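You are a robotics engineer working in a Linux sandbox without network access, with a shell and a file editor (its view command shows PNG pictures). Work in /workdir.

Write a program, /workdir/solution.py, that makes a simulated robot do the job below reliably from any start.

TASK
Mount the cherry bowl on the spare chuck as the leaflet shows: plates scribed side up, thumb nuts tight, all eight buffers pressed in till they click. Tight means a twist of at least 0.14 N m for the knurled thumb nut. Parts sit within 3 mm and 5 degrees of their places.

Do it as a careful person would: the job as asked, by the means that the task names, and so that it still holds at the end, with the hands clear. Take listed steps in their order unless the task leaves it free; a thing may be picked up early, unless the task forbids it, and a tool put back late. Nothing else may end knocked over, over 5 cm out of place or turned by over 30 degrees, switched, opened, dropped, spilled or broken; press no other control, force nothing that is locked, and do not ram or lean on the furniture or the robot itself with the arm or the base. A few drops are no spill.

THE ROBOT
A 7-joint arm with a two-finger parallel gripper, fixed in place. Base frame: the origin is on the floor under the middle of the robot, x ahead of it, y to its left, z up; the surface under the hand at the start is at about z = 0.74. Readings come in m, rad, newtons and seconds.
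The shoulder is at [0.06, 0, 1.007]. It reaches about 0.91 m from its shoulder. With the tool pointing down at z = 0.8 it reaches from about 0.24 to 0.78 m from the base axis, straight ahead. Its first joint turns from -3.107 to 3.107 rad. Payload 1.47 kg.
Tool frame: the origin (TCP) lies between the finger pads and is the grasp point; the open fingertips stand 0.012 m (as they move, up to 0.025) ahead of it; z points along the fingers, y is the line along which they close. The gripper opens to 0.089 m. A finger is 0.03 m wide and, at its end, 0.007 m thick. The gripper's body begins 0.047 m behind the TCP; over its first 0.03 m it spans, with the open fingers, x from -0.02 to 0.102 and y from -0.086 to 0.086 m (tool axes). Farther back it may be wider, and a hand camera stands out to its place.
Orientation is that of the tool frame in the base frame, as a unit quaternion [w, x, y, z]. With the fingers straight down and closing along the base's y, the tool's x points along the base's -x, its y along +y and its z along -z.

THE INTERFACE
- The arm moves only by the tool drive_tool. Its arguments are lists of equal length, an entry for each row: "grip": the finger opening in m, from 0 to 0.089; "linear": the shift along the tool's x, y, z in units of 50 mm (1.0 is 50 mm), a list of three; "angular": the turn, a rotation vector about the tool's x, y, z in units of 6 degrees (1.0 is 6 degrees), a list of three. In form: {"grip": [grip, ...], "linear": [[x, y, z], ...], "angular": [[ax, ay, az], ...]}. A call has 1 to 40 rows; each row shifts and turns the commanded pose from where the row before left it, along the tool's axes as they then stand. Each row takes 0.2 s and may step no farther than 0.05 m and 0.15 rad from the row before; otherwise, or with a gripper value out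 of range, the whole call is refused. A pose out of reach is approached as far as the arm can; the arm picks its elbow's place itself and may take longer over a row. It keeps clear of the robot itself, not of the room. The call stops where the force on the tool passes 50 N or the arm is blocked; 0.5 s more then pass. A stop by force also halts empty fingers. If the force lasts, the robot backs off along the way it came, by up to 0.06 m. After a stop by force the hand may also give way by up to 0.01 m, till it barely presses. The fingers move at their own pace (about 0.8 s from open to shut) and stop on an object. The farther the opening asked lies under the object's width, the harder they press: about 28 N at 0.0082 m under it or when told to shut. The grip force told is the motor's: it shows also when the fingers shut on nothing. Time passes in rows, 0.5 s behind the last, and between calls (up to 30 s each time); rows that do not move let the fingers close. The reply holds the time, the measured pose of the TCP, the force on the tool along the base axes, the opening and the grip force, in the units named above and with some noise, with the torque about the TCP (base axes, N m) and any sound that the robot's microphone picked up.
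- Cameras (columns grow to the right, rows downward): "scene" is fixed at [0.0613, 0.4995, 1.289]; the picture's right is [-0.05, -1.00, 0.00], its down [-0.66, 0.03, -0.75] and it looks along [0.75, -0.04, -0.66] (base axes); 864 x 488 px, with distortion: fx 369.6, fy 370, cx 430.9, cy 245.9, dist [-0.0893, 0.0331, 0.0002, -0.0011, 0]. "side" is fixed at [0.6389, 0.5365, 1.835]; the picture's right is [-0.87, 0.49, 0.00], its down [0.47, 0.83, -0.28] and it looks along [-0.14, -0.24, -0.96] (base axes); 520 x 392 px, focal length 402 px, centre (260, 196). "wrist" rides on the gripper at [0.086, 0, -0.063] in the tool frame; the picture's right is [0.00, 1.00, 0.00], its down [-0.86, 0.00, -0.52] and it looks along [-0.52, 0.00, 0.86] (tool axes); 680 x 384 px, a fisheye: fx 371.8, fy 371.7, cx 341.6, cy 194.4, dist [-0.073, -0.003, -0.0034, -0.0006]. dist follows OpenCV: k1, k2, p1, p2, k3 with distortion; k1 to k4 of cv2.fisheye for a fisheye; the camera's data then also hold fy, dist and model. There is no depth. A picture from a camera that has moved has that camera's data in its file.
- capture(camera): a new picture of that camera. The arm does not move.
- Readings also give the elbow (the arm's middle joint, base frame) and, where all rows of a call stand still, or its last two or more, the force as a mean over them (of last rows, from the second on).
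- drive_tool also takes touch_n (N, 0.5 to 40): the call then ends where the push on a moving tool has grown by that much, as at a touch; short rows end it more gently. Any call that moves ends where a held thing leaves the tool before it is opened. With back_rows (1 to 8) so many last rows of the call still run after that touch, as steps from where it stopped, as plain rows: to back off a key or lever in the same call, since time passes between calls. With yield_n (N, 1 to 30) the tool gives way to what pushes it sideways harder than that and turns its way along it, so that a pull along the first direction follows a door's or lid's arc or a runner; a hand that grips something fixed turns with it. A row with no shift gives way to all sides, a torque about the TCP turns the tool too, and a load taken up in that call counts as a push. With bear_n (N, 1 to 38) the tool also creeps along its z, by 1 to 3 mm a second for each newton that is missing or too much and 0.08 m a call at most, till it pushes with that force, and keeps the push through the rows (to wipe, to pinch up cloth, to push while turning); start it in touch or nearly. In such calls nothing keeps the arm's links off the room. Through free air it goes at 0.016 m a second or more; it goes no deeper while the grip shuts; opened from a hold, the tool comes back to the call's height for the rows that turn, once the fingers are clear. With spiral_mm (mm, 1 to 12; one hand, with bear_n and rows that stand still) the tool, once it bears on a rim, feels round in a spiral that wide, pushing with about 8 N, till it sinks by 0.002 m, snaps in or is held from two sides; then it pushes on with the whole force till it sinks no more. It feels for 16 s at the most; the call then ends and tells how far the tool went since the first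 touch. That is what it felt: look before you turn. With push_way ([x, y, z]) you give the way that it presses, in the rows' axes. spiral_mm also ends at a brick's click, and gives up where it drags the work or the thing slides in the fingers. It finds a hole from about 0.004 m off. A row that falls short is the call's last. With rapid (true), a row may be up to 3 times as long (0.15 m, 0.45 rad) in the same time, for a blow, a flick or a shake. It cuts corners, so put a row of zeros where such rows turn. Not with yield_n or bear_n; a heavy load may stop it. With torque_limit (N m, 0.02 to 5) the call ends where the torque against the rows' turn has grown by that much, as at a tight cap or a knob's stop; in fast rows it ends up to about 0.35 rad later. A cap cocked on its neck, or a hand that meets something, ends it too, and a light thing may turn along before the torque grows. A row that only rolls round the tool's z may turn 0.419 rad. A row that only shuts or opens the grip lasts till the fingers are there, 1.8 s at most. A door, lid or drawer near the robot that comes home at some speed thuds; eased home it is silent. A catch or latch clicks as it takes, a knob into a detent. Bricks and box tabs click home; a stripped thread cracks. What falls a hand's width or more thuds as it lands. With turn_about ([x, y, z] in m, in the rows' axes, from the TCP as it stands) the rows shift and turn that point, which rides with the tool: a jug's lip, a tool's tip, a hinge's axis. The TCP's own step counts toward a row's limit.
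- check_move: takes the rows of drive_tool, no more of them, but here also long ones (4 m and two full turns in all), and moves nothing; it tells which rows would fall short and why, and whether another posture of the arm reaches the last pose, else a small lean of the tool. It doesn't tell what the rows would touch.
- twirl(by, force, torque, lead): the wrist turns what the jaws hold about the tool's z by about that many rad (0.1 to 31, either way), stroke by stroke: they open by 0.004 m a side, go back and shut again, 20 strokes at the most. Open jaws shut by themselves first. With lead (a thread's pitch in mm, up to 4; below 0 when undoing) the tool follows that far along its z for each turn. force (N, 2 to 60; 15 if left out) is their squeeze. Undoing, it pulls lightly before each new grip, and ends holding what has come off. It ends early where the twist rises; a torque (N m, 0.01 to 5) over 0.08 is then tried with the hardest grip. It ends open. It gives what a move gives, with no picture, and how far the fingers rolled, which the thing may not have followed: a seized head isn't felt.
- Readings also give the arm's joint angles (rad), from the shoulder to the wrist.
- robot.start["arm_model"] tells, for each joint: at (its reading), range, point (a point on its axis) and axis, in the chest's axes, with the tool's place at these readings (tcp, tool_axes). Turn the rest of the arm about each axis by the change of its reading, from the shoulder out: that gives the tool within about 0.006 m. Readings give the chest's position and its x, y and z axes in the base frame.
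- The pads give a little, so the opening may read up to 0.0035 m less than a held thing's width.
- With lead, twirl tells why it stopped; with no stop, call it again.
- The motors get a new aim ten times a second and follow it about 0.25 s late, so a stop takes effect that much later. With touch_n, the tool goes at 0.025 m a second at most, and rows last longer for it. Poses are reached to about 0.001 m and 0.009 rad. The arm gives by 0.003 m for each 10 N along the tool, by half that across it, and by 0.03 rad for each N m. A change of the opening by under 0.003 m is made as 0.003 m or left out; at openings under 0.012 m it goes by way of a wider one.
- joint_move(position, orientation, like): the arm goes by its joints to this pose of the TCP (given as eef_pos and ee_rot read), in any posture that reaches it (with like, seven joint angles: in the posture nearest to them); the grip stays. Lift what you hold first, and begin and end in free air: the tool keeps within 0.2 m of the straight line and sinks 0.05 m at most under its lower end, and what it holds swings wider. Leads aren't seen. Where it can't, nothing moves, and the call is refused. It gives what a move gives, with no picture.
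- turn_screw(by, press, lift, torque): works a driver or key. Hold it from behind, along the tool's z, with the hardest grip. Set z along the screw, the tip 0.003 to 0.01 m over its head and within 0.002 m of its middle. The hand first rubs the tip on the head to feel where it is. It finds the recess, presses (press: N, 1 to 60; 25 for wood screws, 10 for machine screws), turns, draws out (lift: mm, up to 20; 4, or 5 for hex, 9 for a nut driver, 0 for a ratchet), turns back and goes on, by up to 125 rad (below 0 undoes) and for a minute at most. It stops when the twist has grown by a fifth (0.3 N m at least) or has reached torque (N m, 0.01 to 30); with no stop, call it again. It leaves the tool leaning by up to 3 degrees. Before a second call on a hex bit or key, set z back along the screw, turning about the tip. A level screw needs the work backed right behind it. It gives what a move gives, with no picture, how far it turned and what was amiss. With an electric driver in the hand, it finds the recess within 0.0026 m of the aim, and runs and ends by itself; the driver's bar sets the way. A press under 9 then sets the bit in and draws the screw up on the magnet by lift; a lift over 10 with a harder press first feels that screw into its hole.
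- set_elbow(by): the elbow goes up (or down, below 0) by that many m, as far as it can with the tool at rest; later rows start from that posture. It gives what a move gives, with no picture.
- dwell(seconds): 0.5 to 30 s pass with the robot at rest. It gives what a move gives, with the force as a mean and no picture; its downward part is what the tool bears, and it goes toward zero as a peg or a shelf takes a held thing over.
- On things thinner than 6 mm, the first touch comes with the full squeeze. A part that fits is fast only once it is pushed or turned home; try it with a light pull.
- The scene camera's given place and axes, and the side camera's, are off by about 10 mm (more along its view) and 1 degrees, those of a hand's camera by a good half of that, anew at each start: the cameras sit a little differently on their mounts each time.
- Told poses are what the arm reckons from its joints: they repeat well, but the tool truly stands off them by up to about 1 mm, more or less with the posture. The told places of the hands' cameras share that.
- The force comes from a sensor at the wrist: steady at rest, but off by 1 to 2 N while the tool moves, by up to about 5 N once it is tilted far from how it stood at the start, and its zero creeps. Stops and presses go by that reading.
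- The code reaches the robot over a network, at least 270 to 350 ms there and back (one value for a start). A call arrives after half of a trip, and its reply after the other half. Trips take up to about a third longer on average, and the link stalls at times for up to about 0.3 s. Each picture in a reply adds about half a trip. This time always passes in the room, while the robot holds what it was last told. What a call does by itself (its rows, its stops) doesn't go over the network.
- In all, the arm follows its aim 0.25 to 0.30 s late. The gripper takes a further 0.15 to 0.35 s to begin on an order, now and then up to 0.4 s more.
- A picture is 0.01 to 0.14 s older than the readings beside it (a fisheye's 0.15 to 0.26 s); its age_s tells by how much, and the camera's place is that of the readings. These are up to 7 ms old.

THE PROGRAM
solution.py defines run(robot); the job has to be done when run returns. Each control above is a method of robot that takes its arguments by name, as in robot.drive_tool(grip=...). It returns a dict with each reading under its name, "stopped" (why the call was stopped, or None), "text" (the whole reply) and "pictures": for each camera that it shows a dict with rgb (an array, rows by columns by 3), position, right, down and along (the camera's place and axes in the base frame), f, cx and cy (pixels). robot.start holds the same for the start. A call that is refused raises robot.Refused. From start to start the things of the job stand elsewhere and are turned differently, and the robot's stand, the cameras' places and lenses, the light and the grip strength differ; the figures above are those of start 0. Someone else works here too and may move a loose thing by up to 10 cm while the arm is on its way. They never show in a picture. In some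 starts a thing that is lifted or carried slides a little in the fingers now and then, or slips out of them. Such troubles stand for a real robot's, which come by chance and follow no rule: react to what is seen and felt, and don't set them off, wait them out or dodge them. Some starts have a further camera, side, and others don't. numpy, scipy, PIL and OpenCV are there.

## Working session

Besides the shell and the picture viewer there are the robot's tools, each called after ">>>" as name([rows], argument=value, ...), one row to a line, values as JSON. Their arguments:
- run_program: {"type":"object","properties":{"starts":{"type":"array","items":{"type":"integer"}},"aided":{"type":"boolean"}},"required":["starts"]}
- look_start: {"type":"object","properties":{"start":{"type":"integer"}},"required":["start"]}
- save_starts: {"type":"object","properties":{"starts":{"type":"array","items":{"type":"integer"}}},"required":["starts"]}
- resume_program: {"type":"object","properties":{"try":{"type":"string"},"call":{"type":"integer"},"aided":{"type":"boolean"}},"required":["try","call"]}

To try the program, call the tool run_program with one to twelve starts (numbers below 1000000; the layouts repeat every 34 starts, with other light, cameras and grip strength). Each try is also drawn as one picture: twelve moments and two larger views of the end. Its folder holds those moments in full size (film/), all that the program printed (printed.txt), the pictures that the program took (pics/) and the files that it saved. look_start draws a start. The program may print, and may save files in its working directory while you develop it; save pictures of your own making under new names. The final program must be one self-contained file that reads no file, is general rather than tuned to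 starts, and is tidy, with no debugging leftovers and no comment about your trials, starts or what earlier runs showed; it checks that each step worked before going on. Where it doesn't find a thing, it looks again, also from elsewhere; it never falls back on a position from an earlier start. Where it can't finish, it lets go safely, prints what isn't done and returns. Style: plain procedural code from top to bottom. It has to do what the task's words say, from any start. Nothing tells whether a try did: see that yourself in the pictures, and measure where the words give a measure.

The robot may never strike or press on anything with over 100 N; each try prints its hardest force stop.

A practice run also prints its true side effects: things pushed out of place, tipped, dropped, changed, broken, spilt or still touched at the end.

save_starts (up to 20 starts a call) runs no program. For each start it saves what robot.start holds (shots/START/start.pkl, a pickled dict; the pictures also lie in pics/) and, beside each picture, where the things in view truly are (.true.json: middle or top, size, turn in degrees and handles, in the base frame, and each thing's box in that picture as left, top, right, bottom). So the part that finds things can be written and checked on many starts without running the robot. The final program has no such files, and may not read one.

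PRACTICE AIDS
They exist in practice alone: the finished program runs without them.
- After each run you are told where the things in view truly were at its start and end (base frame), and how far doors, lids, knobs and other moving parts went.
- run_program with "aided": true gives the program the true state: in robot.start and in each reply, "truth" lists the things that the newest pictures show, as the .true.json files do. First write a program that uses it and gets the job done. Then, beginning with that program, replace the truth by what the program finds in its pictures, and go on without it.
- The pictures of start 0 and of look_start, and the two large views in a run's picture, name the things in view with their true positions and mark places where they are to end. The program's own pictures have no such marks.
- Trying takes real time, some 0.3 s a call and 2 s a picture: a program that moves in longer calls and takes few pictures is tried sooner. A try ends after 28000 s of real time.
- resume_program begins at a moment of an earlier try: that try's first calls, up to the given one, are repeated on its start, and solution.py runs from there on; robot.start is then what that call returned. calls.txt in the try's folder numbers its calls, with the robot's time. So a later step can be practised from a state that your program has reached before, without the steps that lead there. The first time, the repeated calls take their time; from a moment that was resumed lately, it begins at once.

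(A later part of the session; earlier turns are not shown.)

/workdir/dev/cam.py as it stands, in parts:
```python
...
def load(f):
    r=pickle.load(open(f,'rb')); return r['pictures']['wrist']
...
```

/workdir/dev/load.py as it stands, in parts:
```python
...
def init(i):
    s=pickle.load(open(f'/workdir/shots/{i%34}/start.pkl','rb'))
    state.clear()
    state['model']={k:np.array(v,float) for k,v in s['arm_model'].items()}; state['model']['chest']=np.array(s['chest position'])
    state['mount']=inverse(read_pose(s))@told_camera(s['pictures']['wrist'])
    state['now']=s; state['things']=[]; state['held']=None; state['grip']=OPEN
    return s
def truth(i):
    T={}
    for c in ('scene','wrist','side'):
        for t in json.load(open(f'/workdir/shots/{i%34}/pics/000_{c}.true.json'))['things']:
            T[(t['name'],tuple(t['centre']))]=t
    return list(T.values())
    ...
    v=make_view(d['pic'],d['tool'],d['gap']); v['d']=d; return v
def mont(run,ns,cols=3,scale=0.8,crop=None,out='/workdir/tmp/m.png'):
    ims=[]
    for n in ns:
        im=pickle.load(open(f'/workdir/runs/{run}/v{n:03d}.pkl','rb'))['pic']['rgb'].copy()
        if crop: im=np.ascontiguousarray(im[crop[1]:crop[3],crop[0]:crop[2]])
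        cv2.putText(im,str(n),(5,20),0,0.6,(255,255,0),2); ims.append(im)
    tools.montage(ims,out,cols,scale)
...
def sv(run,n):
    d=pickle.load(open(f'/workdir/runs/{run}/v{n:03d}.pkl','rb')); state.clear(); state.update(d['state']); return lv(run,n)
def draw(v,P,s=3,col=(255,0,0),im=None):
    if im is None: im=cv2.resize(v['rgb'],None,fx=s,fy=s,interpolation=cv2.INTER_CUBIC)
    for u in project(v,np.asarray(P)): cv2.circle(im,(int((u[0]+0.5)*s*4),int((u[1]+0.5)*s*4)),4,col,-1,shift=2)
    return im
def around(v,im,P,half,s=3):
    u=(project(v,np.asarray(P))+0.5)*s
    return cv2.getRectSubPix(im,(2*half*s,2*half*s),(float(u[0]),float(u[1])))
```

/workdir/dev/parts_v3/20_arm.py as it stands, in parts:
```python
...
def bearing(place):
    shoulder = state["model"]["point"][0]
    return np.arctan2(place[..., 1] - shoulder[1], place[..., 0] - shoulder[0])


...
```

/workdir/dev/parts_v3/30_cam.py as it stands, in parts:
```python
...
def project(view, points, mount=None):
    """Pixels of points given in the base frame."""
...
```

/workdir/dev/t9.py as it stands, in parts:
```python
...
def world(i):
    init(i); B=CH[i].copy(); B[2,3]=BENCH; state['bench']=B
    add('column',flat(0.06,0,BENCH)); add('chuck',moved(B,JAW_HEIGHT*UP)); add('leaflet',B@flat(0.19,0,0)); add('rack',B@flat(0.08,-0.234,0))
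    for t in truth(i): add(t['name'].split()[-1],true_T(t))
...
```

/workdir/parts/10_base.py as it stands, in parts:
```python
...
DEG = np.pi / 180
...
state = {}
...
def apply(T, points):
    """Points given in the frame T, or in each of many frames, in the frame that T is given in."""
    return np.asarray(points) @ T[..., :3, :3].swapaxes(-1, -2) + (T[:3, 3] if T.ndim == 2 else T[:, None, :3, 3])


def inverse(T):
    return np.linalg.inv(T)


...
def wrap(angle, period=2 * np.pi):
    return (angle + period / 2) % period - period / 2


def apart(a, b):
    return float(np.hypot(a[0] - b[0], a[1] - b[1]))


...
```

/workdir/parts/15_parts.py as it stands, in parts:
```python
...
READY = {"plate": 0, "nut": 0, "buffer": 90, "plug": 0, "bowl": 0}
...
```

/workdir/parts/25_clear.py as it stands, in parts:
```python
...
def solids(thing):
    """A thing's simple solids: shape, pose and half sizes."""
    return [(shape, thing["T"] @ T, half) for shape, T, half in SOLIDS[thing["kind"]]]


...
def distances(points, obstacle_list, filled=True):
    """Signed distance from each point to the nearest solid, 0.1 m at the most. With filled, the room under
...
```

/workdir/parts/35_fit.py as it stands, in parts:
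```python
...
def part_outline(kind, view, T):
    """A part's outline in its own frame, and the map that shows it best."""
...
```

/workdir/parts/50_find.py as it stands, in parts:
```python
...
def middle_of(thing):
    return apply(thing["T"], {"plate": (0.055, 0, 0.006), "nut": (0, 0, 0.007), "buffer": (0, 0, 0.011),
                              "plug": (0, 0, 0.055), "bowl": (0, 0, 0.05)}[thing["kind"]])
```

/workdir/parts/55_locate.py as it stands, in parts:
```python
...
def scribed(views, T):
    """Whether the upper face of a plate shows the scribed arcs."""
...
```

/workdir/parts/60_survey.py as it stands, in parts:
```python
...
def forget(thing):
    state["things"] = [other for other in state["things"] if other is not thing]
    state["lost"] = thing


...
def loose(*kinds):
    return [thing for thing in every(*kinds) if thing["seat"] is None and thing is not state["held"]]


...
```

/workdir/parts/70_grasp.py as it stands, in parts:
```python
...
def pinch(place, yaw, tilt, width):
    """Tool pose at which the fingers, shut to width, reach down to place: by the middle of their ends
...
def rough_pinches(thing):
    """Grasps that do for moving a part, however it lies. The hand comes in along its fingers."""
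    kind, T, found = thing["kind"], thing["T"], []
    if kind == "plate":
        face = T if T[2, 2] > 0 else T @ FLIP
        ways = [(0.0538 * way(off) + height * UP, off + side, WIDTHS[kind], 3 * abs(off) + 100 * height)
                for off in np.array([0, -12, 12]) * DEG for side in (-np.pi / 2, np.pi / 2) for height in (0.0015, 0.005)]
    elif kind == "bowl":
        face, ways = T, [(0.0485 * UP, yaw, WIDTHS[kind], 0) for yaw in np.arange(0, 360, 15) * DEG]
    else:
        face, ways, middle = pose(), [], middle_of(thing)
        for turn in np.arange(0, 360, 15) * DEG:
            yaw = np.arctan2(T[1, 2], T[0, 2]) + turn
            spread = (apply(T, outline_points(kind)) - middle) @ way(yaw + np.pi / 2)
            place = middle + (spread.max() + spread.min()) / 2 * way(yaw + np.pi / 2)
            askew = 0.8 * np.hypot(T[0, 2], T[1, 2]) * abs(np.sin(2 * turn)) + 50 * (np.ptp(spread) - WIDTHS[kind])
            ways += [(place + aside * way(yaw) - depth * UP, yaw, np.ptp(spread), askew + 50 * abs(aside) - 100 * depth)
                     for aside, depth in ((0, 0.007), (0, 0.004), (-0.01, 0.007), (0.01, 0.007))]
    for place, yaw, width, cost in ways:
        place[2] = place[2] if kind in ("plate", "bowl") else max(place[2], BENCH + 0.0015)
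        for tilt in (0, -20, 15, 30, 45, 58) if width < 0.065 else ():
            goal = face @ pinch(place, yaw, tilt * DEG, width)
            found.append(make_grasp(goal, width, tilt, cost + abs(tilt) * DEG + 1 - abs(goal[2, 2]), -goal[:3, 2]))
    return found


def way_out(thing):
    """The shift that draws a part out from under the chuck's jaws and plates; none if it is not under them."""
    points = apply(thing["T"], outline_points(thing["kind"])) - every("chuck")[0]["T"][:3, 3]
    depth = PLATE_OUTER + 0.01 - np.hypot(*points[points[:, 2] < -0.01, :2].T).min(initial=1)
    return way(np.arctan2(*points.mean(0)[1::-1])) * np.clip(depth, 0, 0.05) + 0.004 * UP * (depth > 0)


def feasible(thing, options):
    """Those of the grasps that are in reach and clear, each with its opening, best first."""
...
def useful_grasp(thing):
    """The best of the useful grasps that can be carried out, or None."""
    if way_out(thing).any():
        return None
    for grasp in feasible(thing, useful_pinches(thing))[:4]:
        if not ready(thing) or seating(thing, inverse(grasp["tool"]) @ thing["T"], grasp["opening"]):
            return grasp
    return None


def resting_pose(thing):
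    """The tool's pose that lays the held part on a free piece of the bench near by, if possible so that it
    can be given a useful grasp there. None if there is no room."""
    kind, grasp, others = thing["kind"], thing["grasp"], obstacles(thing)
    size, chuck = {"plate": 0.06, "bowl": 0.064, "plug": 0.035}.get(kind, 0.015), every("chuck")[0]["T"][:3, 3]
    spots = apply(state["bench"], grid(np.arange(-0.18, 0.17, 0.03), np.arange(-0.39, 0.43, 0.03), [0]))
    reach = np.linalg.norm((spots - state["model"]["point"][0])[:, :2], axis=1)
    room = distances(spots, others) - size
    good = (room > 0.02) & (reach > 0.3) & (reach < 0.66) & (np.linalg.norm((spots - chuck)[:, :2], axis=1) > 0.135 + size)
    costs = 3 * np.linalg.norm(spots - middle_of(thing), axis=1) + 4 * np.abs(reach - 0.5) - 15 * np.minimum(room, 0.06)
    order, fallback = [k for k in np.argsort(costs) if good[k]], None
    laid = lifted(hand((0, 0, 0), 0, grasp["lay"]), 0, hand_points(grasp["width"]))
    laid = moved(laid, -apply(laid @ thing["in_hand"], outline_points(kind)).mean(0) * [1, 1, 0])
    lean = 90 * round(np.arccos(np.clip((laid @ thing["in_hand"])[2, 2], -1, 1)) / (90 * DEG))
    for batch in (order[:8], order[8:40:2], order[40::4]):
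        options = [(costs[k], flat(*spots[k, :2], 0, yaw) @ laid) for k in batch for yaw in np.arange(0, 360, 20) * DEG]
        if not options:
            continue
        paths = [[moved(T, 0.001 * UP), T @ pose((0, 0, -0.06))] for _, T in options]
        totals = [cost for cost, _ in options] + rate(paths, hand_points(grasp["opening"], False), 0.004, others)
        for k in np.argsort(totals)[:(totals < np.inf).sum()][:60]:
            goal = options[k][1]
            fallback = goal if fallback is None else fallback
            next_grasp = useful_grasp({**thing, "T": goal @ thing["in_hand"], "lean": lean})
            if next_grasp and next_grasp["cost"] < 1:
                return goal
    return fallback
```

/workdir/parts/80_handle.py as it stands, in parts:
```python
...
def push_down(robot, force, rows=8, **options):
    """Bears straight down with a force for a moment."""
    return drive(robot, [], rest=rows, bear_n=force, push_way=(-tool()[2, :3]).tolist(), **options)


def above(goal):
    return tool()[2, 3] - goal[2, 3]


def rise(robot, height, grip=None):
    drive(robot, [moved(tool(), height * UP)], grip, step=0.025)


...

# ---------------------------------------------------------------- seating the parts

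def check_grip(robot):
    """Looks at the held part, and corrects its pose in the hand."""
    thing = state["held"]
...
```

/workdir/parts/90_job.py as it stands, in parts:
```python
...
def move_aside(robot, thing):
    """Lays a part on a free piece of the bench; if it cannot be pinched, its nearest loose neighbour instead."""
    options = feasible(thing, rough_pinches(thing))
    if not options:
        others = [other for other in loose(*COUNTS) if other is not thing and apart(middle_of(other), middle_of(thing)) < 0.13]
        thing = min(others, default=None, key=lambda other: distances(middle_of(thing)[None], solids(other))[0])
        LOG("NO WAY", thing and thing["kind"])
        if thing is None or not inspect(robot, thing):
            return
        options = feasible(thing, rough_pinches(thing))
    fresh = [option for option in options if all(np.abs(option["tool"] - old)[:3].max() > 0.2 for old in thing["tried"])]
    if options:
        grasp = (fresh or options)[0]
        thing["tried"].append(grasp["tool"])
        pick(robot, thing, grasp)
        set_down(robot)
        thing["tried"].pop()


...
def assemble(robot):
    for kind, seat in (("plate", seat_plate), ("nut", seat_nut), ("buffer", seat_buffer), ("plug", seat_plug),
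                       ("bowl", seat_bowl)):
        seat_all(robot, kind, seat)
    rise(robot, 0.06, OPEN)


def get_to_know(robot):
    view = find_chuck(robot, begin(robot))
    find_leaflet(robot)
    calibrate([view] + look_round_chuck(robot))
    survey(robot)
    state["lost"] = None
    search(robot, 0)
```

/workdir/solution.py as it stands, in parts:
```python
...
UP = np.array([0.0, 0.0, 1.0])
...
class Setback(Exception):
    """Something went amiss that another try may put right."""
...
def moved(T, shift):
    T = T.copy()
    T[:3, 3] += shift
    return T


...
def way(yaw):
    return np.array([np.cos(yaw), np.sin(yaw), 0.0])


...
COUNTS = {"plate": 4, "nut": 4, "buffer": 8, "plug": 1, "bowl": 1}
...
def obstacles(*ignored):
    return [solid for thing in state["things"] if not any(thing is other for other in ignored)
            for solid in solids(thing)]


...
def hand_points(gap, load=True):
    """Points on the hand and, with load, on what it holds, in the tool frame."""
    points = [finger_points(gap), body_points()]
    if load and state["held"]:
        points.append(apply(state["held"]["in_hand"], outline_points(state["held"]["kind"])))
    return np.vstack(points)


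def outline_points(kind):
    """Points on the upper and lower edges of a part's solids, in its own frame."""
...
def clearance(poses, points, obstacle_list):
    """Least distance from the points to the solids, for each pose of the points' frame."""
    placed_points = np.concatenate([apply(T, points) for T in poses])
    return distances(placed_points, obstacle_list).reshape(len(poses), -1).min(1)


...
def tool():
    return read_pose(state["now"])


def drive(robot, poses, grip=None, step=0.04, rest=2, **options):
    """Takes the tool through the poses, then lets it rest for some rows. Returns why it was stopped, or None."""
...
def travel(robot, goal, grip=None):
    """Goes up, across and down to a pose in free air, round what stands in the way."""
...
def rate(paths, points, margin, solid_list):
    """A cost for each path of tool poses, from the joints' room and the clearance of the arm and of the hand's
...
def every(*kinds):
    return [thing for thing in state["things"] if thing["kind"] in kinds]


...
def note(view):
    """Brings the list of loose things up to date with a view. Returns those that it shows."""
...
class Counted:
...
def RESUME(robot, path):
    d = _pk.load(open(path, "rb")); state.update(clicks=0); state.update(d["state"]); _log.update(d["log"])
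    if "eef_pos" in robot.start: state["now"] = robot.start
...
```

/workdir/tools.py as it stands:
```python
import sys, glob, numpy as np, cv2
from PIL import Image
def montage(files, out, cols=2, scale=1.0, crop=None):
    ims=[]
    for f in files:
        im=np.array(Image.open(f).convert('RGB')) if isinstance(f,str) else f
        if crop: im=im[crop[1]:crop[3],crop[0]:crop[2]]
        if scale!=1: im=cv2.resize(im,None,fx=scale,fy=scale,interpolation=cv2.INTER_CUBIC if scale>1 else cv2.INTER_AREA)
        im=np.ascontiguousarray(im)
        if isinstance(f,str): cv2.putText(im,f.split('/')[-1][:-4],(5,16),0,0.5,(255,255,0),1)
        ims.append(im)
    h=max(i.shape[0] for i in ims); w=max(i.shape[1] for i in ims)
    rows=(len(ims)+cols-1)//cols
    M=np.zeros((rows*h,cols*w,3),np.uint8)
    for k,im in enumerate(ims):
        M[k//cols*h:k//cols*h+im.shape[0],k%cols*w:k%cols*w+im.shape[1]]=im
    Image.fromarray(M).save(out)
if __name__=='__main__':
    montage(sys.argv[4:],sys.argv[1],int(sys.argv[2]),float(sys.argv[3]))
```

```bash
cd /workdir; grep -h "PART plate" runs/018_start3/log.txt | head; grep -c "bear_n': 5, 'push" runs/018*/log.txt; cat > tmp/a.py <<'E'
exec(open('/workdir/dev/t9.py').read().split("def job")[0])
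# far things: reach and, for plates, the angle between the pinch's free direction and the line from the shoulder
for i in range(34):
    init(i)
    for t in truth(i):
        k=t['name'].split()[-1]; r=apart(t['centre'],(0.06,0))
        if (k=='plate' and r>0.66) or r>0.74:
            a=wrap(t['yaw']*DEG+np.pi/2-bearing(np.array(t['centre'])),np.pi)/DEG
            print(i,k,'%.3f'%r,'%.0f'%a if k=='plate' else '',end=' | ')
E
python3 tmp/a.py
```

```text
247 #76 PART plate [0.3065, 0.2677, 0.746] direct
314 #99 PART plate [0.2768, 0.4141, 0.746] direct
354 #116 PART plate [0.3608, 0.5899, 0.746] direct
398 #133 PART plate [0.5628, 0.6076, 0.746] aside
418 #140 PART plate [0.5373, 0.5589, 0.746] aside
453 #153 PART plate [0.5191, 0.5378, 0.746] direct
runs/018_start1/log.txt:18
runs/018_start2/log.txt:20
runs/018_start3/log.txt:47
runs/018_start4/log.txt:18
runs/018_start5/log.txt:7
runs/018_start6/log.txt:3
0 plate 0.698 -35 | 0 plate 0.840 -3 | 0 nut 0.778  | 0 nut 0.752  | 1 plate 0.745 54 | 2 plate 0.735 87 | 3 plate 0.660 -79 | 3 plate 0.793 -88 | 4 plate 0.741 -59 | 4 plate 0.718 -33 | 4 nut 0.836  | 7 plate 0.687 51 | 8 plate 0.683 83 | 8 plate 0.780 -50 | 8 buffer 0.803  | 9 plate 0.695 13 | 9 plate 0.742 19 | 10 plate 0.712 -18 | 12 plate 0.667 -40 | 13 plate 0.662 -60 | 14 plate 0.738 -87 | 15 buffer 0.779  | 16 plate 0.770 30 | 16 buffer 0.809  | 16 buffer 0.764  | 17 buffer 0.796  | 18 plate 0.720 -58 | 18 plate 0.684 -40 | 18 buffer 0.847  | 19 plate 0.728 -37 | 20 nut 0.786  | 20 buffer 0.748  | 22 plate 0.721 54 | 22 nut 0.746  | 22 buffer 0.750  | 26 buffer 0.826  | 26 buffer 0.785  | 27 plate 0.728 -19 | 28 buffer 0.743  | 29 plate 0.702 -47 | 29 plug 0.746  | 29 buffer 0.828  | 29 buffer 0.869  | 30 plate 0.696 -64 | 30 plate 0.801 -48 | 30 buffer 0.868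  | 30 buffer 0.765  | 30 buffer 0.750  | 32 buffer 0.812  | 33 plate 0.702 -72 | 33 plate 0.763 10 | 33 nut 0.789  | 33 buffer 0.785  | 
```

```bash
cd /workdir; cat > tmp/a.py <<'E'
exec(open('/workdir/dev/t9.py').read().split("def job")[0])
for i,kind,bb in ((15,'buffer',(-0.08,-0.03)),(30,'buffer',None),(32,'plate',None)):
    world(i)
    for th in loose(kind):
        b=apply(inverse(state['bench']),middle_of(th))
        if bb and apart(b,bb)<0.01:
            print(i,'near',[(o['kind'],round(float(distances(middle_of(th)[None],solids(o),False)[0]),3)) for o in state['things'] if o is not th and apart(o['T'][:3,3],middle_of(th))<0.16], 'axis',np.round(th['T'][:3,2],2), way_out(th))
            for o in state['things']:
                if o is not th and apart(o['T'][:3,3],middle_of(th))<0.13:
                    keep=list(state['things']); forget(o); g=feasible(th,rough_pinches(th)) if o['kind']!='chuck' else []; state['things']=keep
                    print('   without',o['kind'],len(g))
        if not bb and not useful_grasp(th):
            g=feasible(th,rough_pinches(th))
            if g: print(i,kind,np.round(b,2),'r %.2f'%apart(middle_of(th),(0.06,0)),len(g),'cost %.1f lay %.0f w %.3f'%(g[0]['cost'],g[0]['lay']/DEG,g[0]['width']))
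E
python3 tmp/a.py
```

```text
15 near [('chuck', 0.022), ('bowl', 0.015), ('buffer', 0.1)] axis [ 0.99 -0.1   0.  ] [-0.0244 -0.0087  0.004 ]
   without chuck 0
   without bowl 148
30 buffer [ 0.21 -0.25  0.01] r 0.86 1 cost 4.7 lay 58 w 0.033
30 buffer [-0.08 -0.35  0.01] r 0.65 644 cost -0.6 lay 0 w 0.018
30 buffer [ 0.01 -0.11  0.01] r 0.63 355 cost 0.0 lay 0 w 0.018
30 buffer [ 0.15 -0.1   0.01] r 0.76 222 cost 1.0 lay 15 w 0.031
30 buffer [ 0.14 -0.04  0.01] r 0.75 222 cost 0.4 lay 15 w 0.031
32 plate [-0.14 -0.01  0.01] r 0.42 32 cost 0.3 lay 0 w 0.060
```

```bash
cd /workdir; python3 - <<'E'
def sub(f,a,b,n=1):
    s=open(f).read(); assert s.count(a)>=1,(f,a); open(f,'w').write(s.replace(a,b) if n==0 else s.replace(a,b,n))
f='parts/70_grasp.py'
sub(f,'''    if way_out(thing).any():
        return None
''','')
sub(f,'(0, -20, 15, 30, 45, 58) if','(0, -20, 15, 30, 45, 56, 64) if')
sub(f,'good = (room > 0.02)','good = (room > 0.008)')
f='parts/80_handle.py'
sub(f,'''

# ---------------------------------------------------------------- seating the parts
''','''

def drag(robot, plate):
    """Slides a plate that cannot be pinched toward the robot, under the shut fingertips. Returns whether it could."""
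    middle, others = middle_of(plate), obstacles(plate)
    options = []
    for turn in np.arange(-80, 81, 20) * DEG:
        step = -0.02 * way(bearing(middle) + turn)
        room = clearance(np.array([moved(plate["T"], k * step) for k in range(4)]), outline_points("plate"), others)
        if room[1:].min() > min(room[0], 0.003):
            options += [(abs(turn) + tilt, pinch(middle + 0.006 * UP + 0.75 * step, bearing(middle), tilt, 0), 3 * step)
                        for tilt in np.array([20, 35, 50]) * DEG]
    if not options:
        return False
    paths = [[T, moved(T, 0.03 * UP), moved(T, shift)] for _, T, shift in options]
    costs = [cost for cost, _, _ in options] + rate(paths, hand_points(0), 0.001, others)
    if costs.min() == np.inf:
        return False
    _, start, shift = options[costs.argmin()]
    travel(robot, moved(start, 0.025 * UP), 0)
    if not drive(robot, [moved(start, -0.003 * UP)], step=0.003, touch_n=2) or above(start) > 0.004:
        raise Setback("the fingertips did not find the plate")
    push_down(robot, 5, 4)
    drive(robot, [moved(tool(), shift)], step=0.004, bear_n=5, push_way=(-tool()[2, :3]).tolist())
    rise(robot, 0.04)
    plate["T"] = moved(plate["T"], shift)
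    return True


# ---------------------------------------------------------------- seating the parts
''')
f='parts/90_job.py'
sub(f,'''    """Lays a part on a free piece of the bench; if it cannot be pinched, its nearest loose neighbour instead."""
    options = feasible(thing, rough_pinches(thing))
    if not options:
''','''    """Lays a part on a free piece of the bench. If it cannot be pinched, drags it or moves its nearest neighbour."""
    options = feasible(thing, rough_pinches(thing))
    if not options:
        if thing["kind"] == "plate" and thing["lean"] is not None and drag(robot, thing):
            return
''')
E
cat > tmp/a.py <<'E'
exec(open('/workdir/dev/load.py').read())
import re
def LOG(*a): print(*a,end=' ')
for run in sorted(glob.glob('runs/018*')):
    run=run.split('/')[1]; L=open(f'runs/{run}/log.txt').read().split('\n'); sn=0; k=0
    for l in L:
        w=l.split()
        if len(w)>3 and w[2]=='snap': sn=int(w[3])
        if len(w)>3 and w[2]=='PART' and w[3]=='plate' and k<3:
            k+=1; v=sv(run,sn); note(v); m=np.array([float(x) for x in re.findall(r'-?\d+\.\d+',l)])
            th=min(loose('plate'),key=lambda t:apart(middle_of(t),m)); scribed([v],th['T']); print('%.2f'%th.get('score',0),end=' | ')
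    print()
E
python3 tmp/a.py; cat > dev/full.py <<'E'
def run(robot):
    robot = Counted(robot)
    t0 = _time.time()
    try:
        if robot.start["time"] > 0:
            RESUME(robot, open("/workdir/dev/resume.txt").read().strip())
        else:
            get_to_know(robot)
            LOG("counts", {k: len(every(k)) for k in COUNTS})
        assemble(robot)
        print("done %.0f" % (_time.time() - t0), state["undone"])
    except Exception:
        print(_tb.format_exc()[-300:]); LOG(_tb.format_exc())
E
./build.sh dev/full.py; python3 -m pyflakes solution.py 2>/dev/null | head
```

```text
Traceback (most recent call last):
  File "/workdir/tmp/a.py", line 10, in <module>
    k+=1; v=sv(run,sn); note(v); m=np.array([float(x) for x in re.findall(r'-?\d+\.\d+',l)])
                        ~~~~^^^
  File "<string>", line 1083, in note
  File "<string>", line 1112, in ready
KeyError: 'lean'
```

```bash
cd /workdir; cat >> dev/load.py <<'E'
_sv=sv
def sv(run,n):
    v=_sv(run,n)
    for t in state['things']:
        t.setdefault('lean',READY.get(t['kind'])); t.setdefault('sure',True); t.setdefault('tried',[])
    return v
E
python3 tmp/a.py
```

```text
arcs [0.1883] 0.80 | arcs [0.186] 0.78 | arcs [0.1788] 0.84 | 
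arcs [0.1861] 0.66 | arcs [0.2316] 0.87 | arcs [0.2298] 0.94 | 
arcs [0.2079] 0.89 | arcs [0.2277] 0.87 | arcs [0.2074] 0.93 | 
arcs [0.2139] 0.78 | arcs [0.236] 0.86 | arcs [0.218] 0.90 | 
arcs [0.1555] 0.90 | arcs [0.1489] 0.87 | arcs [0.1465] 0.83 | 
arcs [0.2203] 0.82 | arcs [0.2392] 0.92 | arcs [0.2507] 0.97 | 
```

>>> run_program(starts=[3,5,6])

```text
start 3: the program ran to its end; ended at 1925 s after 489 calls; force stops 0; side effects: none; picture: runs/023_start3/film.png
truly, at the start (base frame, m): quarter plate middle [0.421, 0.135, 0.746], turned 102.0 degrees; quarter plate middle [0.36, 0.588, 0.746], turned 74.0 degrees; quarter plate middle [0.305, 0.266, 0.746], turned 60.0 degrees; quarter plate middle [0.565, 0.611, 0.746], turned -128.0 degrees; padded support plug middle [0.695, -0.091, 0.775], turned -14.0 degrees; upturned cherry bowl middle [0.374, -0.008, 0.769], turned -95.0 degrees; knurled thumb nut middle [0.533, 0.388, 0.747], turned 49.0 degrees; knurled thumb nut middle [0.349, 0.485, 0.747], turned 12.0 degrees; knurled thumb nut middle [0.297, 0.681, 0.747], turned -102.0 degrees; knurled thumb nut middle [0.58, 0.353, 0.747], turned 44.0 degrees; rubber buffer middle [0.57, 0.193, 0.749], turned 138.0 degrees; rubber buffer middle [0.331, -0.123, 0.749], turned -118.0 degrees; rubber buffer middle [0.317, 0.162, 0.749], turned 92.0 degrees; rubber buffer middle [0.508, -0.078, 0.749], turned -59.0 degrees; rubber buffer middle [0.418, 0.374, 0.749], turned 109.0 degrees; rubber buffer middle [0.632, -0.087, 0.749], turned 109.0 degrees
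truly, at the end (base frame, m): quarter plate middle [0.403, 0.263, 0.812], turned -180.0 degrees; quarter plate middle [0.507, 0.263, 0.812], turned 0.0 degrees; quarter plate middle [0.455, 0.315, 0.812], turned 90.0 degrees; quarter plate middle [0.455, 0.21, 0.812], turned -90.0 degrees; padded support plug middle [0.454, 0.262, 0.819], turned 54.0 degrees; upturned cherry bowl middle [0.454, 0.262, 0.847], turned -65.0 degrees; knurled thumb nut middle [0.455, 0.303, 0.825], turned 54.0 degrees; knurled thumb nut middle [0.495, 0.263, 0.825], turned 42.0 degrees; rubber buffer middle [0.523, 0.291, 0.824], turned 79.0 degrees; rubber buffer middle [0.484, 0.331, 0.824], turned 75.0 degrees; rubber buffer middle [0.427, 0.194, 0.824], turned -105.0 degrees; rubber buffer middle [0.386, 0.235, 0.824], turned 163.0 degrees; rubber buffer middle [0.427, 0.331, 0.824], turned 92.0 degrees; rubber buffer middle [0.483, 0.194, 0.824], turned -75.0 degrees; rubber buffer middle [0.523, 0.235, 0.824], turned -29.0 degrees; rubber buffer middle [0.386, 0.291, 0.824], turned 165.0 degrees
done 1934 []

start 5: the program ran to its end; ended at 2196 s after 578 calls; force stops 0; side effects: none; picture: runs/023_start5/film.png
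truly, at the start (base frame, m): quarter plate middle [0.431, 0.343, 0.746], turned 113.0 degrees; quarter plate middle [0.341, -0.083, 0.746], turned 103.0 degrees; quarter plate middle [0.32, 0.164, 0.746], turned 143.0 degrees; quarter plate middle [0.518, 0.13, 0.746], turned 4.0 degrees; padded support plug middle [0.448, 0.061, 0.775], turned 151.0 degrees; upturned cherry bowl middle [0.449, -0.415, 0.769], turned 49.0 degrees; knurled thumb nut middle [0.612, 0.206, 0.747], turned 129.0 degrees; knurled thumb nut middle [0.581, 0.304, 0.747], turned -140.0 degrees; knurled thumb nut middle [0.504, 0.033, 0.747], turned 59.0 degrees; knurled thumb nut middle [0.532, 0.252, 0.747], turned 166.0 degrees; rubber buffer middle [0.606, -0.461, 0.749], turned -72.0 degrees; rubber buffer middle [0.602, -0.171, 0.749], turned -90.0 degrees; rubber buffer middle [0.654, -0.037, 0.749], turned 67.0 degrees; rubber buffer middle [0.487, -0.208, 0.749], turned 126.0 degrees; rubber buffer middle [0.599, -0.023, 0.749], turned 102.0 degrees; rubber buffer middle [0.719, -0.287, 0.749], turned 1.0 degrees
truly, at the end (base frame, m): quarter plate middle [0.505, -0.035, 0.812], turned 90.0 degrees; quarter plate middle [0.453, -0.088, 0.812], turned 180.0 degrees; quarter plate middle [0.505, -0.14, 0.812], turned -90.0 degrees; quarter plate middle [0.557, -0.087, 0.812], turned 0.0 degrees; padded support plug middle [0.505, -0.087, 0.819], turned 151.0 degrees; upturned cherry bowl middle [0.505, -0.086, 0.847], turned 94.0 degrees; knurled thumb nut middle [0.505, -0.047, 0.825], turned 89.0 degrees; knurled thumb nut middle [0.505, -0.127, 0.825], turned 170.0 degrees; knurled thumb nut middle [0.465, -0.087, 0.825], turned 18.0 degrees; knurled thumb nut middle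 [0.545, -0.087, 0.825], turned 116.0 degrees; rubber buffer middle [0.437, -0.059, 0.824], turned 120.0 degrees; rubber buffer middle [0.477, -0.156, 0.824], turned -42.0 degrees; rubber buffer middle [0.533, -0.019, 0.824], turned 61.0 degrees; rubber buffer middle [0.534, -0.156, 0.824], turned -69.0 degrees; rubber buffer middle [0.574, -0.059, 0.824], turned 26.0 degrees; rubber buffer middle [0.573, -0.115, 0.824], turned -19.0 degrees
done 2155 []

start 6: the program ran to its end; ended at 2385 s after 699 calls; force stops 0; side effects: none; picture: runs/023_start6/film.png
truly, at the start (base frame, m): quarter plate middle [0.4, 0.223, 0.746], turned 85.0 degrees; quarter plate middle [0.581, 0.15, 0.746], turned 83.0 degrees; quarter plate middle [0.346, -0.046, 0.746], turned -29.0 degrees; quarter plate middle [0.487, 0.375, 0.746], turned 148.0 degrees; padded support plug middle [0.52, 0.075, 0.775], turned -96.0 degrees; upturned cherry bowl middle [0.405, -0.37, 0.769], turned 79.0 degrees; knurled thumb nut middle [0.579, 0.051, 0.747], turned -12.0 degrees; knurled thumb nut middle [0.587, 0.257, 0.747], turned -134.0 degrees; knurled thumb nut middle [0.626, -0.038, 0.747], turned -167.0 degrees; knurled thumb nut middle [0.297, 0.286, 0.747], turned 21.0 degrees; rubber buffer middle [0.379, -0.146, 0.749], turned 176.0 degrees; rubber buffer middle [0.405, -0.219, 0.749], turned -24.0 degrees; rubber buffer middle [0.522, -0.177, 0.749], turned -142.0 degrees; rubber buffer middle [0.463, -0.239, 0.749], turned 163.0 degrees; rubber buffer middle [0.635, -0.106, 0.749], turned -172.0 degrees; rubber buffer middle [0.467, -0.121, 0.749], turned -21.0 degrees
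truly, at the end (base frame, m): quarter plate middle [0.505, 0.015, 0.812], turned 91.0 degrees; quarter plate middle [0.557, -0.038, 0.812], turned 0.0 degrees; quarter plate middle [0.453, -0.038, 0.812], turned 180.0 degrees; quarter plate middle [0.505, -0.089, 0.812], turned -90.0 degrees; padded support plug middle [0.479, 0.143, 0.775], turned -79.0 degrees; upturned cherry bowl middle [0.405, -0.37, 0.769], turned 79.0 degrees; knurled thumb nut middle [0.545, -0.037, 0.825], turned -36.0 degrees; knurled thumb nut middle [0.505, 0.003, 0.825], turned -176.0 degrees; knurled thumb nut middle [0.479, 0.265, 0.747], turned 25.0 degrees; knurled thumb nut middle [0.465, -0.037, 0.825], turned 1.0 degrees; rubber buffer middle [0.379, -0.146, 0.749], turned 176.0 degrees; rubber buffer middle [0.405, -0.219, 0.749], turned -24.0 degrees; rubber buffer middle [0.522, -0.177, 0.749], turned -142.0 degrees; rubber buffer middle [0.463, -0.239, 0.749], turned 163.0 degrees; rubber buffer middle [0.635, -0.106, 0.749], turned -172.0 degrees; rubber buffer middle [0.481, -0.274, 0.749], turned 101.0 degrees
^^^^^^
  File "solution.py", line 1660, in assemble
    seat_all(robot, kind, seat)
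    ~~~~~~~~^^^^^^^^^^^^^^^^^^^
  File "solution.py", line 1654, in seat_all
    raise Failed("%d of the %ss could not be seated" % (len(free_seats(kind)), kind))
<run_path>.Failed: 1 of the nuts could not be seated
```

```bash
cd /workdir; N=30 ./S 023; grep -E "LOCATE|poses|PART" runs/023_start[35]/log.txt | grep -v " 0 direct\|90 direct" | cut -c9-150
```

```text
023_start3 1922 #489 {'direct': 20, 'aside': 6, 'spiral': 1} done 1934 []
      #81 v26 the plate is not where it was
      #166 v47 grip nut [5.9, -0.0, 0.0, 0.0, -0.0, -0.0, 0.5]
      #166 v47 the nut has slid in the fingers
023_start5 2194 #578 {'direct': 20, 'aside': 10, 'spiral': 2} done 2155 []
      #143 v39 the plate slipped out of the fingers
      #163 v46 grip plate [-1.2, 0.4, 4.5, -0.8, 1.2, 1.7, 0.7]
      #298 v76 the buffer slipped out of the fingers
023_start6 2385 #699 {'direct': 10, 'aside': 29, 'spiral': 2} <run_path>.Failed: 1 of the nuts could not be seated
      #66 v22 the nut is not where it was
      #166 v46 grip plate [-1.1, 0.5, 2.7, -1.0, 0.1, 2.6, 0.7]
      #229 v58 the nut would not go in
      <run_path>.Failed: 1 of the nuts could not be seated
_start3/log.txt:112 #38 PART buffer [0.4165, 0.3776, 0.749] 90 aside
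_start3/log.txt:143 #51 PART buffer [0.5654, 0.1959, 0.749] 90 aside
_start3/log.txt:249 #88 poses plate [(0, 0.482), (None, 0.545)]
_start3/log.txt:249 #88 LOCATE plate 0.4818 0 [0.3025, 0.3157, 0.746] 0.0
_start3/log.txt:336 #123 PART plate [0.5631, 0.6072, 0.746] 0 aside
_start3/log.txt:354 #130 PART plate [0.5277, 0.5634, 0.746] 0 aside
_start3/log.txt:1620 #385 PART buffer [0.5764, 0.1814, 0.749] 90 aside
_start3/log.txt:1657 #397 PART buffer [0.5114, -0.0812, 0.749] 90 aside
_start5/log.txt:146 #49 poses plate [(0, 0.487), (None, 0.594)]
_start5/log.txt:146 #49 LOCATE plate 0.5942 None [0.3167, 0.166, 0.7459] 0.8882
_start5/log.txt:152 #51 PART buffer [0.5976, -0.0173, 0.749] 90 aside
_start5/log.txt:185 #63 PART nut [0.5033, 0.0337, 0.747] 0 aside
_start5/log.txt:222 #76 PART buffer [0.4846, -0.204, 0.749] 90 aside
_start5/log.txt:274 #93 poses plate [(0, 0.522), (None, 0.601)]
_start5/log.txt:274 #93 LOCATE plate 0.6006 None [0.3168, 0.1659, 0.7456] 0.3414
_start5/log.txt:274 #93 PART plate [0.3168, 0.1659, 0.7456] None aside
_start5/log.txt:320 #110 poses plate [(0, 0.432), (None, 0.51)]
_start5/log.txt:320 #110 LOCATE plate 0.5104 None [0.3242, 0.2244, 0.7457] 0.3898
_start5/log.txt:320 #110 PART plate [0.3242, 0.2244, 0.7457] None aside
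_start5/log.txt:432 #153 poses plate [(0, 0.46), (None, 0.51)]
_start5/log.txt:432 #153 LOCATE plate 0.4596 0 [0.522, 0.1307, 0.746] 0.0
_start5/log.txt:534 #192 poses plate [(0, 0.432), (None, 0.5)]
_start5/log.txt:534 #192 LOCATE plate 0.4318 0 [0.3239, 0.2543, 0.746] 0.0
_start5/log.txt:1434 #307 poses buffer [(0, 0.405), (90, 0.63), (180, 0.345), (None, 0.665)]
_start5/log.txt:1434 #307 LOCATE buffer 0.6298 90 [0.4769, -0.2205, 0.749] 90.0
_start5/log.txt:1442 #309 PART buffer [0.477, -0.2205, 0.749] 90 aside
_start5/log.txt:1718 #408 PART buffer [0.3717, -0.1971, 0.749] 90 aside
_start5/log.txt:1810 #443 PART buffer [0.4739, -0.2836, 0.749] 90 aside
_start5/log.txt:1920 #478 PART buffer [0.7229, -0.2863, 0.749] 90 aside
_start5/log.txt:2016 #511 PART buffer [0.6077, -0.4646, 0.749] 90 aside
```

```bash
cd /workdir; W=150 ./LL 023_start6 212 236 | grep -v route; grep -E "LOCATE|poses|PART|NO WAY" runs/023_start6/log.txt | sed -n '9,32p' | cut -c1-130
```

```text
753 #212 snap 56
753 #212 hover nut 0.4325 0.9773
753 #213 drive 3 {'touch_n': 4} [0.5856, 0.2582, 0.7687] F [0.2, -0.5, -0.1] gap 0.0356 0.1 
757 #214 drive 1 [0.5857, 0.2582, 0.7689] F [0.2, -0.7, 0.0] gap 0.0211 27.5 
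758 #215 drive 2 [0.5857, 0.2582, 0.7689] F [0.0, -0.7, -0.1] gap 0.0211 28.1 
760 #216 drive 6 {'touch_n': 20} [0.5862, 0.2583, 0.7886] F [0.2, -0.5, -0.7] gap 0.0211 28.1 
762 #217 drive 25 [0.5039, 0.0035, 0.8647] F [0.2, -0.2, -0.6] gap 0.0211 28.0 
770 #218 snap 57
770 #218 grip nut [2.3778, 0.0, 0.0] [-0.0, -0.0, -0.0] 0.5294
770 #219 drive 4 [0.5045, 0.006, 0.8637] F [0.3, -0.2, -0.3] gap 0.0211 27.4 
772 #220 drive 9 {'touch_n': 4} [0.5053, 0.0059, 0.8573] F [-0.2, -0.4, 0.2] gap 0.0211 27.9 ["stopped in row 5 TOUCH]
774 #220 touch [0.522, 0.1851, 10.4036]
774 #221 drive 8 {'bear_n': 5, 'yield_n': 1.5} [0.5056, 0.0059, 0.8573] F [0.0, -0.4, 4.6] gap 0.0211 27.6 
776 #221 bear [0.822, 0.1851, 10.4036]
776 #222 drive 5 {'bear_n': 8, 'spiral_mm': 4} [0.5047, 0.0044, 0.8559] F [-0.3, -0.5, 1.1] gap 0.0211 28.0 ['the tool went since the first touch: [-0
786 #222 spiral [-0.078, -1.3149, 9.0036]
786 #223 drive 3 [0.5044, 0.0044, 0.8668] F [0.4, -0.6, -0.4] gap 0.0211 27.9 
787 #224 snap 58
787 #224 grip nut [1.0397, -0.0, 0.0] [-0.0, 0.0, -0.0] 0.5143
787 #225 drive 4 [0.5054, 0.0067, 0.8627] F [0.0, -0.7, -0.4] gap 0.0211 27.4 
789 #226 drive 9 {'touch_n': 4} [0.5057, 0.0072, 0.8578] F [0.1, -0.5, 0.2] gap 0.0211 28.1 ["stopped in row 4 TOUCH]
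791 #226 touch [0.926, 0.4454, 10.9054]
791 #227 drive 8 {'bear_n': 5, 'yield_n': 1.5} [0.5056, 0.0071, 0.8578] F [0.7, -0.1, 4.6] gap 0.0211 27.5 
794 #227 bear [0.826, 0.3454, 10.9054]
794 #228 drive 5 {'bear_n': 8, 'spiral_mm': 4} [0.5048, 0.0046, 0.8549] F [1.3, -0.7, 0.3] gap 0.0211 27.6 ['the tool went since the first touch: [-0.
803 #228 spiral [0.026, -2.1546, 8.0054]
803 #229 drive 3 [0.5047, 0.0046, 0.8668] F [0.1, -0.3, -0.4] gap 0.0211 28.1 
804 #229 SETBACK the nut would not go in
804 #230 drive 3 [0.5051, 0.0045, 0.8868] F [0.1, -0.5, -0.5] gap 0.0211 28.0 
806 #231 drive 24 [0.567, 0.2368, 0.7866] F [0.0, -0.7, -0.3] gap 0.0211 28.4 
814 #232 drive 10 {'touch_n': 2} [0.5671, 0.2371, 0.7747] F [0.5, -0.4, 0.5] gap 0.0211 28.6 ["stopped in row 7 TOUCH]
816 #233 drive 1 [0.5671, 0.2371, 0.7747] F [0.5, -0.4, 0.1] gap 0.0356 0.0 
817 #234 drive 7 [0.5669, 0.2378, 0.835] F [0.3, -0.2, 0.2] gap 0.0356 0.1 
820 #235 drive 17 [0.5333, 0.2425, 0.8433] F [0.0, -0.2, 0.1] gap 0.0889 0.0 
824 #236 snap 59
824 #236 PART nut [0.5674, 0.2364, 0.747] 0 direct
282 #96 PART buffer [0.4713, -0.1219, 0.749] 90 aside
317 #108 PART plate [0.3489, -0.0473, 0.746] 0 direct
362 #125 PART plate [0.5814, 0.1527, 0.746] 0 direct
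401 #141 PART plate [0.4002, 0.2263, 0.746] 0 direct
446 #158 PART plate [0.4841, 0.3771, 0.746] 0 direct
507 #179 poses nut [(0, 0.494), (90, 0.615), (180, 0.318), (None, 0.656)]
507 #179 LOCATE nut 0.6152 90 [0.5121, 0.2634, 0.751] 90.0
507 #179 PART nut [0.5121, 0.2634, 0.751] 90 direct
553 #191 PART nut [0.6293, 0.0839, 0.747] 0 direct
747 #210 PART nut [0.5864, 0.2579, 0.747] 0 direct
824 #236 PART nut [0.5674, 0.2364, 0.747] 0 direct
1023 #256 PART nut [0.2969, 0.2858, 0.747] 0 direct
1238 #282 poses nut [(0, 0.322), (90, 0.531), (180, 0.288), (None, 0.553)]
1238 #282 LOCATE nut 0.5309 90 [0.4797, 0.2645, 0.751] 90.0
1238 #282 PART nut [0.4797, 0.2645, 0.751] 90 direct
1287 #299 poses nut [(0, 0.447), (90, 0.359), (180, 0.502), (None, 0.631)]
1287 #299 LOCATE nut 0.6314 None [0.4784, 0.2659, 0.7485] 149.1612
1287 #299 PART nut [0.4784, 0.2659, 0.7485] None aside
1333 #316 poses nut [(0, 0.448), (90, 0.346), (180, 0.507), (None, 0.633)]
1333 #316 LOCATE nut 0.6327 None [0.4805, 0.2644, 0.7485] 149.8899
1333 #316 PART nut [0.4805, 0.2644, 0.7485] None aside
1380 #333 poses nut [(0, 0.444), (90, 0.37), (180, 0.504), (None, 0.626)]
1380 #333 LOCATE nut 0.6261 None [0.4812, 0.2652, 0.749] 145.9664
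1380 #333 PART nut [0.4812, 0.2652, 0.749] None aside
```

```bash
cd /workdir; W=130 ./LL 023_start6 64 76 | grep -v route | cut -c1-130 | grep -v drive;  W=130 ./LL 023_start6 170 190 | grep -v route; grep -B8 "#299 LOCATE" runs/023_start6/log.txt | grep snap;  grep -B12 "#282 LOCATE" runs/023_start6/log.txt | grep snap; grep "#4[0-9] snap" runs/023_start3/log.txt | head -0
```

```text
181 #64 snap 21
181 #64 PART nut [0.6255, -0.0371, 0.747] 0 aside
189 #66 snap 22
189 #66 hover nut 0.0 0.0
189 #66 SETBACK the nut is not where it was
195 #69 snap 23
201 #71 joint 0 {'position': [0.638, -0.039, 0.842], 'orientation': [-0.003, 0.999, -0.035, 0.001], 'like': [-0.07, 0.495, 0.0, 1.
203 #72 snap 24
208 #74 snap 25
208 #74 poses nut [(0, 0.0), (90, 0.001), (180, 0.0), (None, 0.024)]
208 #74 LOCATE nut 0.001 90 [0.5637, -0.0237, 0.751] 90.0
217 #76 joint 0 {'position': [0.618, -0.07, 0.934], 'orientation': [-0.157, 0.766, 0.59, 0.202], 'like': [-0.314, 0.353, 0.003, 1.
483 #170 drive 1 [0.5027, -0.0897, 0.8315] F [0.1, -0.2, 0.0] gap 0.0737 0.1 
486 #171 drive 6 [0.5017, -0.0898, 0.8743] F [-0.1, -0.1, -0.3] gap 0.0737 0.1 
488 #172 snap 47
488 #172 seated plate [0.1118, 0.3382, 0.836] [-0.9448, 1.2309, 0.2082] 0.6638
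488 #173 drive 18 [0.5115, 0.2515, 0.8473] F [0.0, -0.1, -0.5] gap 0.0884 0.1 
494 #174 snap 48
494 #175 drive 21 [0.5214, 0.2703, 0.8473] F [0.1, -0.5, 0.0] gap 0.0884 0.0 
500 #176 snap 49
500 #177 drive 21 [0.4997, 0.272, 0.8481] F [0.1, 0.0, -0.2] gap 0.0884 0.0 
506 #178 joint 0 {'position': [0.5, 0.272, 0.848], 'orientation': [0.001, 0.302, 0.953, 0.001], 'like': [0.554, 0.3, 0.0, 2.021, -
507 #179 snap 50
507 #179 poses nut [(0, 0.494), (90, 0.615), (180, 0.318), (None, 0.656)]
507 #179 LOCATE nut 0.6152 90 [0.5121, 0.2634, 0.751] 90.0
507 #179 PART nut [0.5121, 0.2634, 0.751] 90 direct
507 #180 drive 39 [0.4937, 0.27, 0.8086] F [0.0, -0.3, 0.0] gap 0.0361 0.1 
520 #181 drive 3 {'touch_n': 4} [0.4937, 0.2701, 0.7686] F [0.1, -0.3, 0.3] gap 0.0361 0.0 
522 #182 drive 1 [0.4938, 0.2701, 0.7687] F [0.2, -0.4, 0.3] gap 0.0216 27.6 
524 #183 drive 2 [0.4938, 0.2701, 0.7687] F [0.2, -0.4, 0.5] gap 0.0216 27.4 
526 #184 drive 6 {'touch_n': 20} [0.4939, 0.2703, 0.7885] F [-0.1, -0.1, -0.4] gap 0.0216 28.2 
528 #185 drive 30 [0.4627, 0.2707, 0.7873] F [0.2, -0.2, -0.5] gap 0.0216 28.4 
536 #186 drive 10 {'touch_n': 2} [0.4624, 0.2704, 0.7695] F [-0.2, -0.1, 0.2] gap 0.0216 28.4 ["stopped in row 9 TOUCH]
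538 #187 drive 1 [0.4624, 0.2704, 0.7695] F [0.0, -0.2, 0.1] gap 0.0352 0.1 
540 #188 drive 7 [0.4275, 0.2826, 0.8167] F [0.1, 0.0, -0.1] gap 0.0352 0.0 
542 #189 drive 38 [0.5972, 0.1009, 0.8437] F [0.0, -0.1, -0.1] gap 0.0889 0.1 
551 #190 joint 0 {'position': [0.597, 0.101, 0.844], 'orientation': [0.068, 0.933, -0.25, 0.249], 'like': [0.264, 0.269, -0.021, 2
1279 #296 snap 71
1287 #299 snap 72
1224 #277 snap 67
1232 #280 snap 68
1238 #282 snap 69
```

```bash
cd /workdir; grep -E "#(7[6-9]|8[0-9]|9[0-5]) " runs/023_start6/log.txt | grep -v "drive\|joint\|route" | cut -c1-120; cat > tmp/a.py <<'E'
exec(open('/workdir/dev/load.py').read())
ims=[]
def crop(run,n,P,h=50):
    v=sv(run,n); im=cv2.resize(v['rgb'],None,fx=3,fy=3,interpolation=cv2.INTER_CUBIC); im=cv2.resize(around(v,im,P,h,3),(300,300)); cv2.putText(im,str(n),(5,20),0,0.6,(255,255,0),2); ims.append(im)
for n in (48,49,50): crop('023_start6',n,(0.5121,0.2634,0.751),40)
for n in (67,68,69): crop('023_start6',n,(0.4797,0.2645,0.751),40)
for n in (70,71,72): crop('023_start6',n,(0.4784,0.2659,0.7485),40)
for run,n in (('023_start6',57),('023_start6',53),('023_start3',47)):
    v=sv(run,n)
    if not state['held']: continue
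    T=tool()@state['held']['in_hand']; im=draw(v,apply(T,part_outline('nut',v,T)[0][0]),3); ims.append(cv2.resize(around(v,im,T[:3,3]+0.007*UP,70,3),(300,300)))
tools.montage(ims,'tmp/m.png',6,0.85)
E
python3 tmp/a.py
```

```text
218 #77 snap 26
232 #80 snap 27
238 #82 snap 28
243 #84 snap 29
243 #84 poses nut [(0, 0.511), (90, 0.595), (180, 0.312), (None, 0.687)]
243 #84 LOCATE nut 0.6866 None [0.6018, 0.0242, 0.7521] 144.4647
243 #84 PART nut [0.6018, 0.0242, 0.7521] None aside
274 #93 CHECKPOINT plate
```

View /workdir/tmp/m.png

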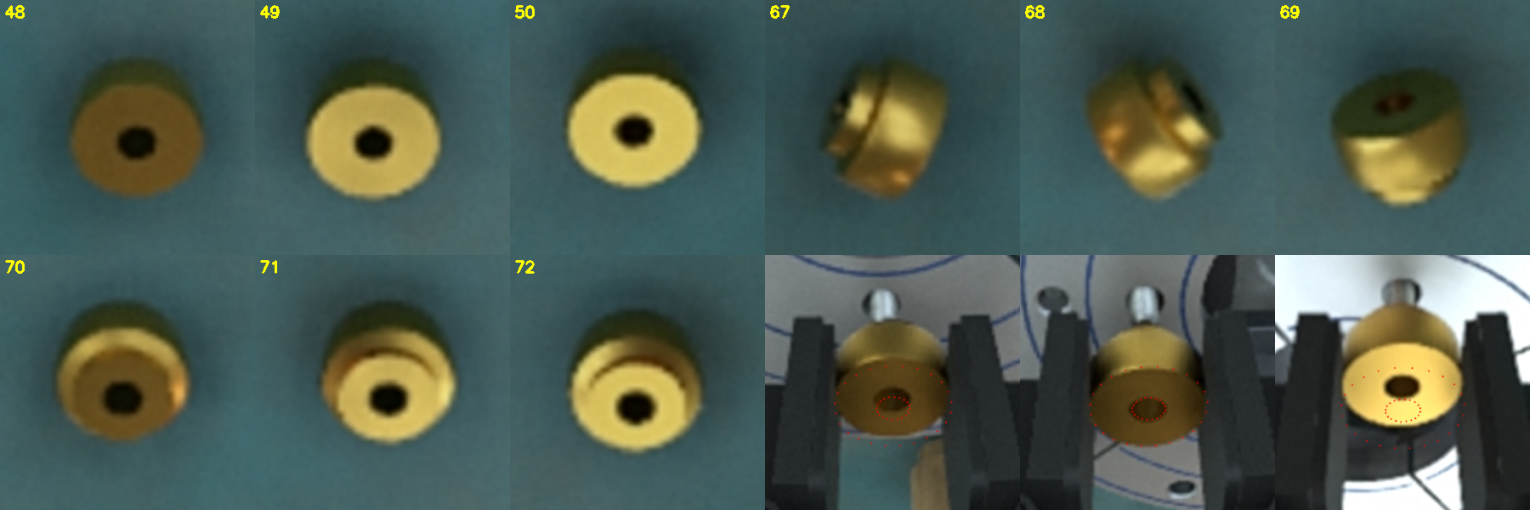

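```bash
cd /workdir; cat > tmp/a.py <<'E'
exec(open('/workdir/dev/load.py').read())
ims=[]
def crop(run,n,P,h=50):
    v=sv(run,n); u=project(v,np.array(P)); g=lambda m: cv2.resize(cv2.getRectSubPix(m,(2*h,2*h),(float(u[0]),float(u[1]))),(200,200),interpolation=cv2.INTER_NEAREST)
    col=lambda m,lo,hi: cv2.applyColorMap(np.uint8(np.clip((m-lo)/(hi-lo),0,1)*255),cv2.COLORMAP_JET)[...,::-1]
    ims.append(np.vstack([g(v['rgb']),col(g(v['blue']),0,-1),col(g(v['red']),0,1)]))
crop('023_start6',49,(0.5121,0.2634,0.751),36); crop('023_start6',69,(0.4797,0.2645,0.751),36); crop('023_start6',71,(0.4784,0.2659,0.7485),36)
crop('018_start5',72,(0.646,0.089,0.75),25)
v=sv('018_start5',72); crop('018_start5',72,every('plug')[0]['T'][:3,3]+0.035*UP,50)
crop('018_start3',157,(0.565,0.177,0.75),70)
v=sv('023_start6',57); crop('023_start6',57,tool()[:3,3],150)
tools.montage(ims,'tmp/m.png',7,1)
E
python3 tmp/a.py
```

```text
(no output)
```

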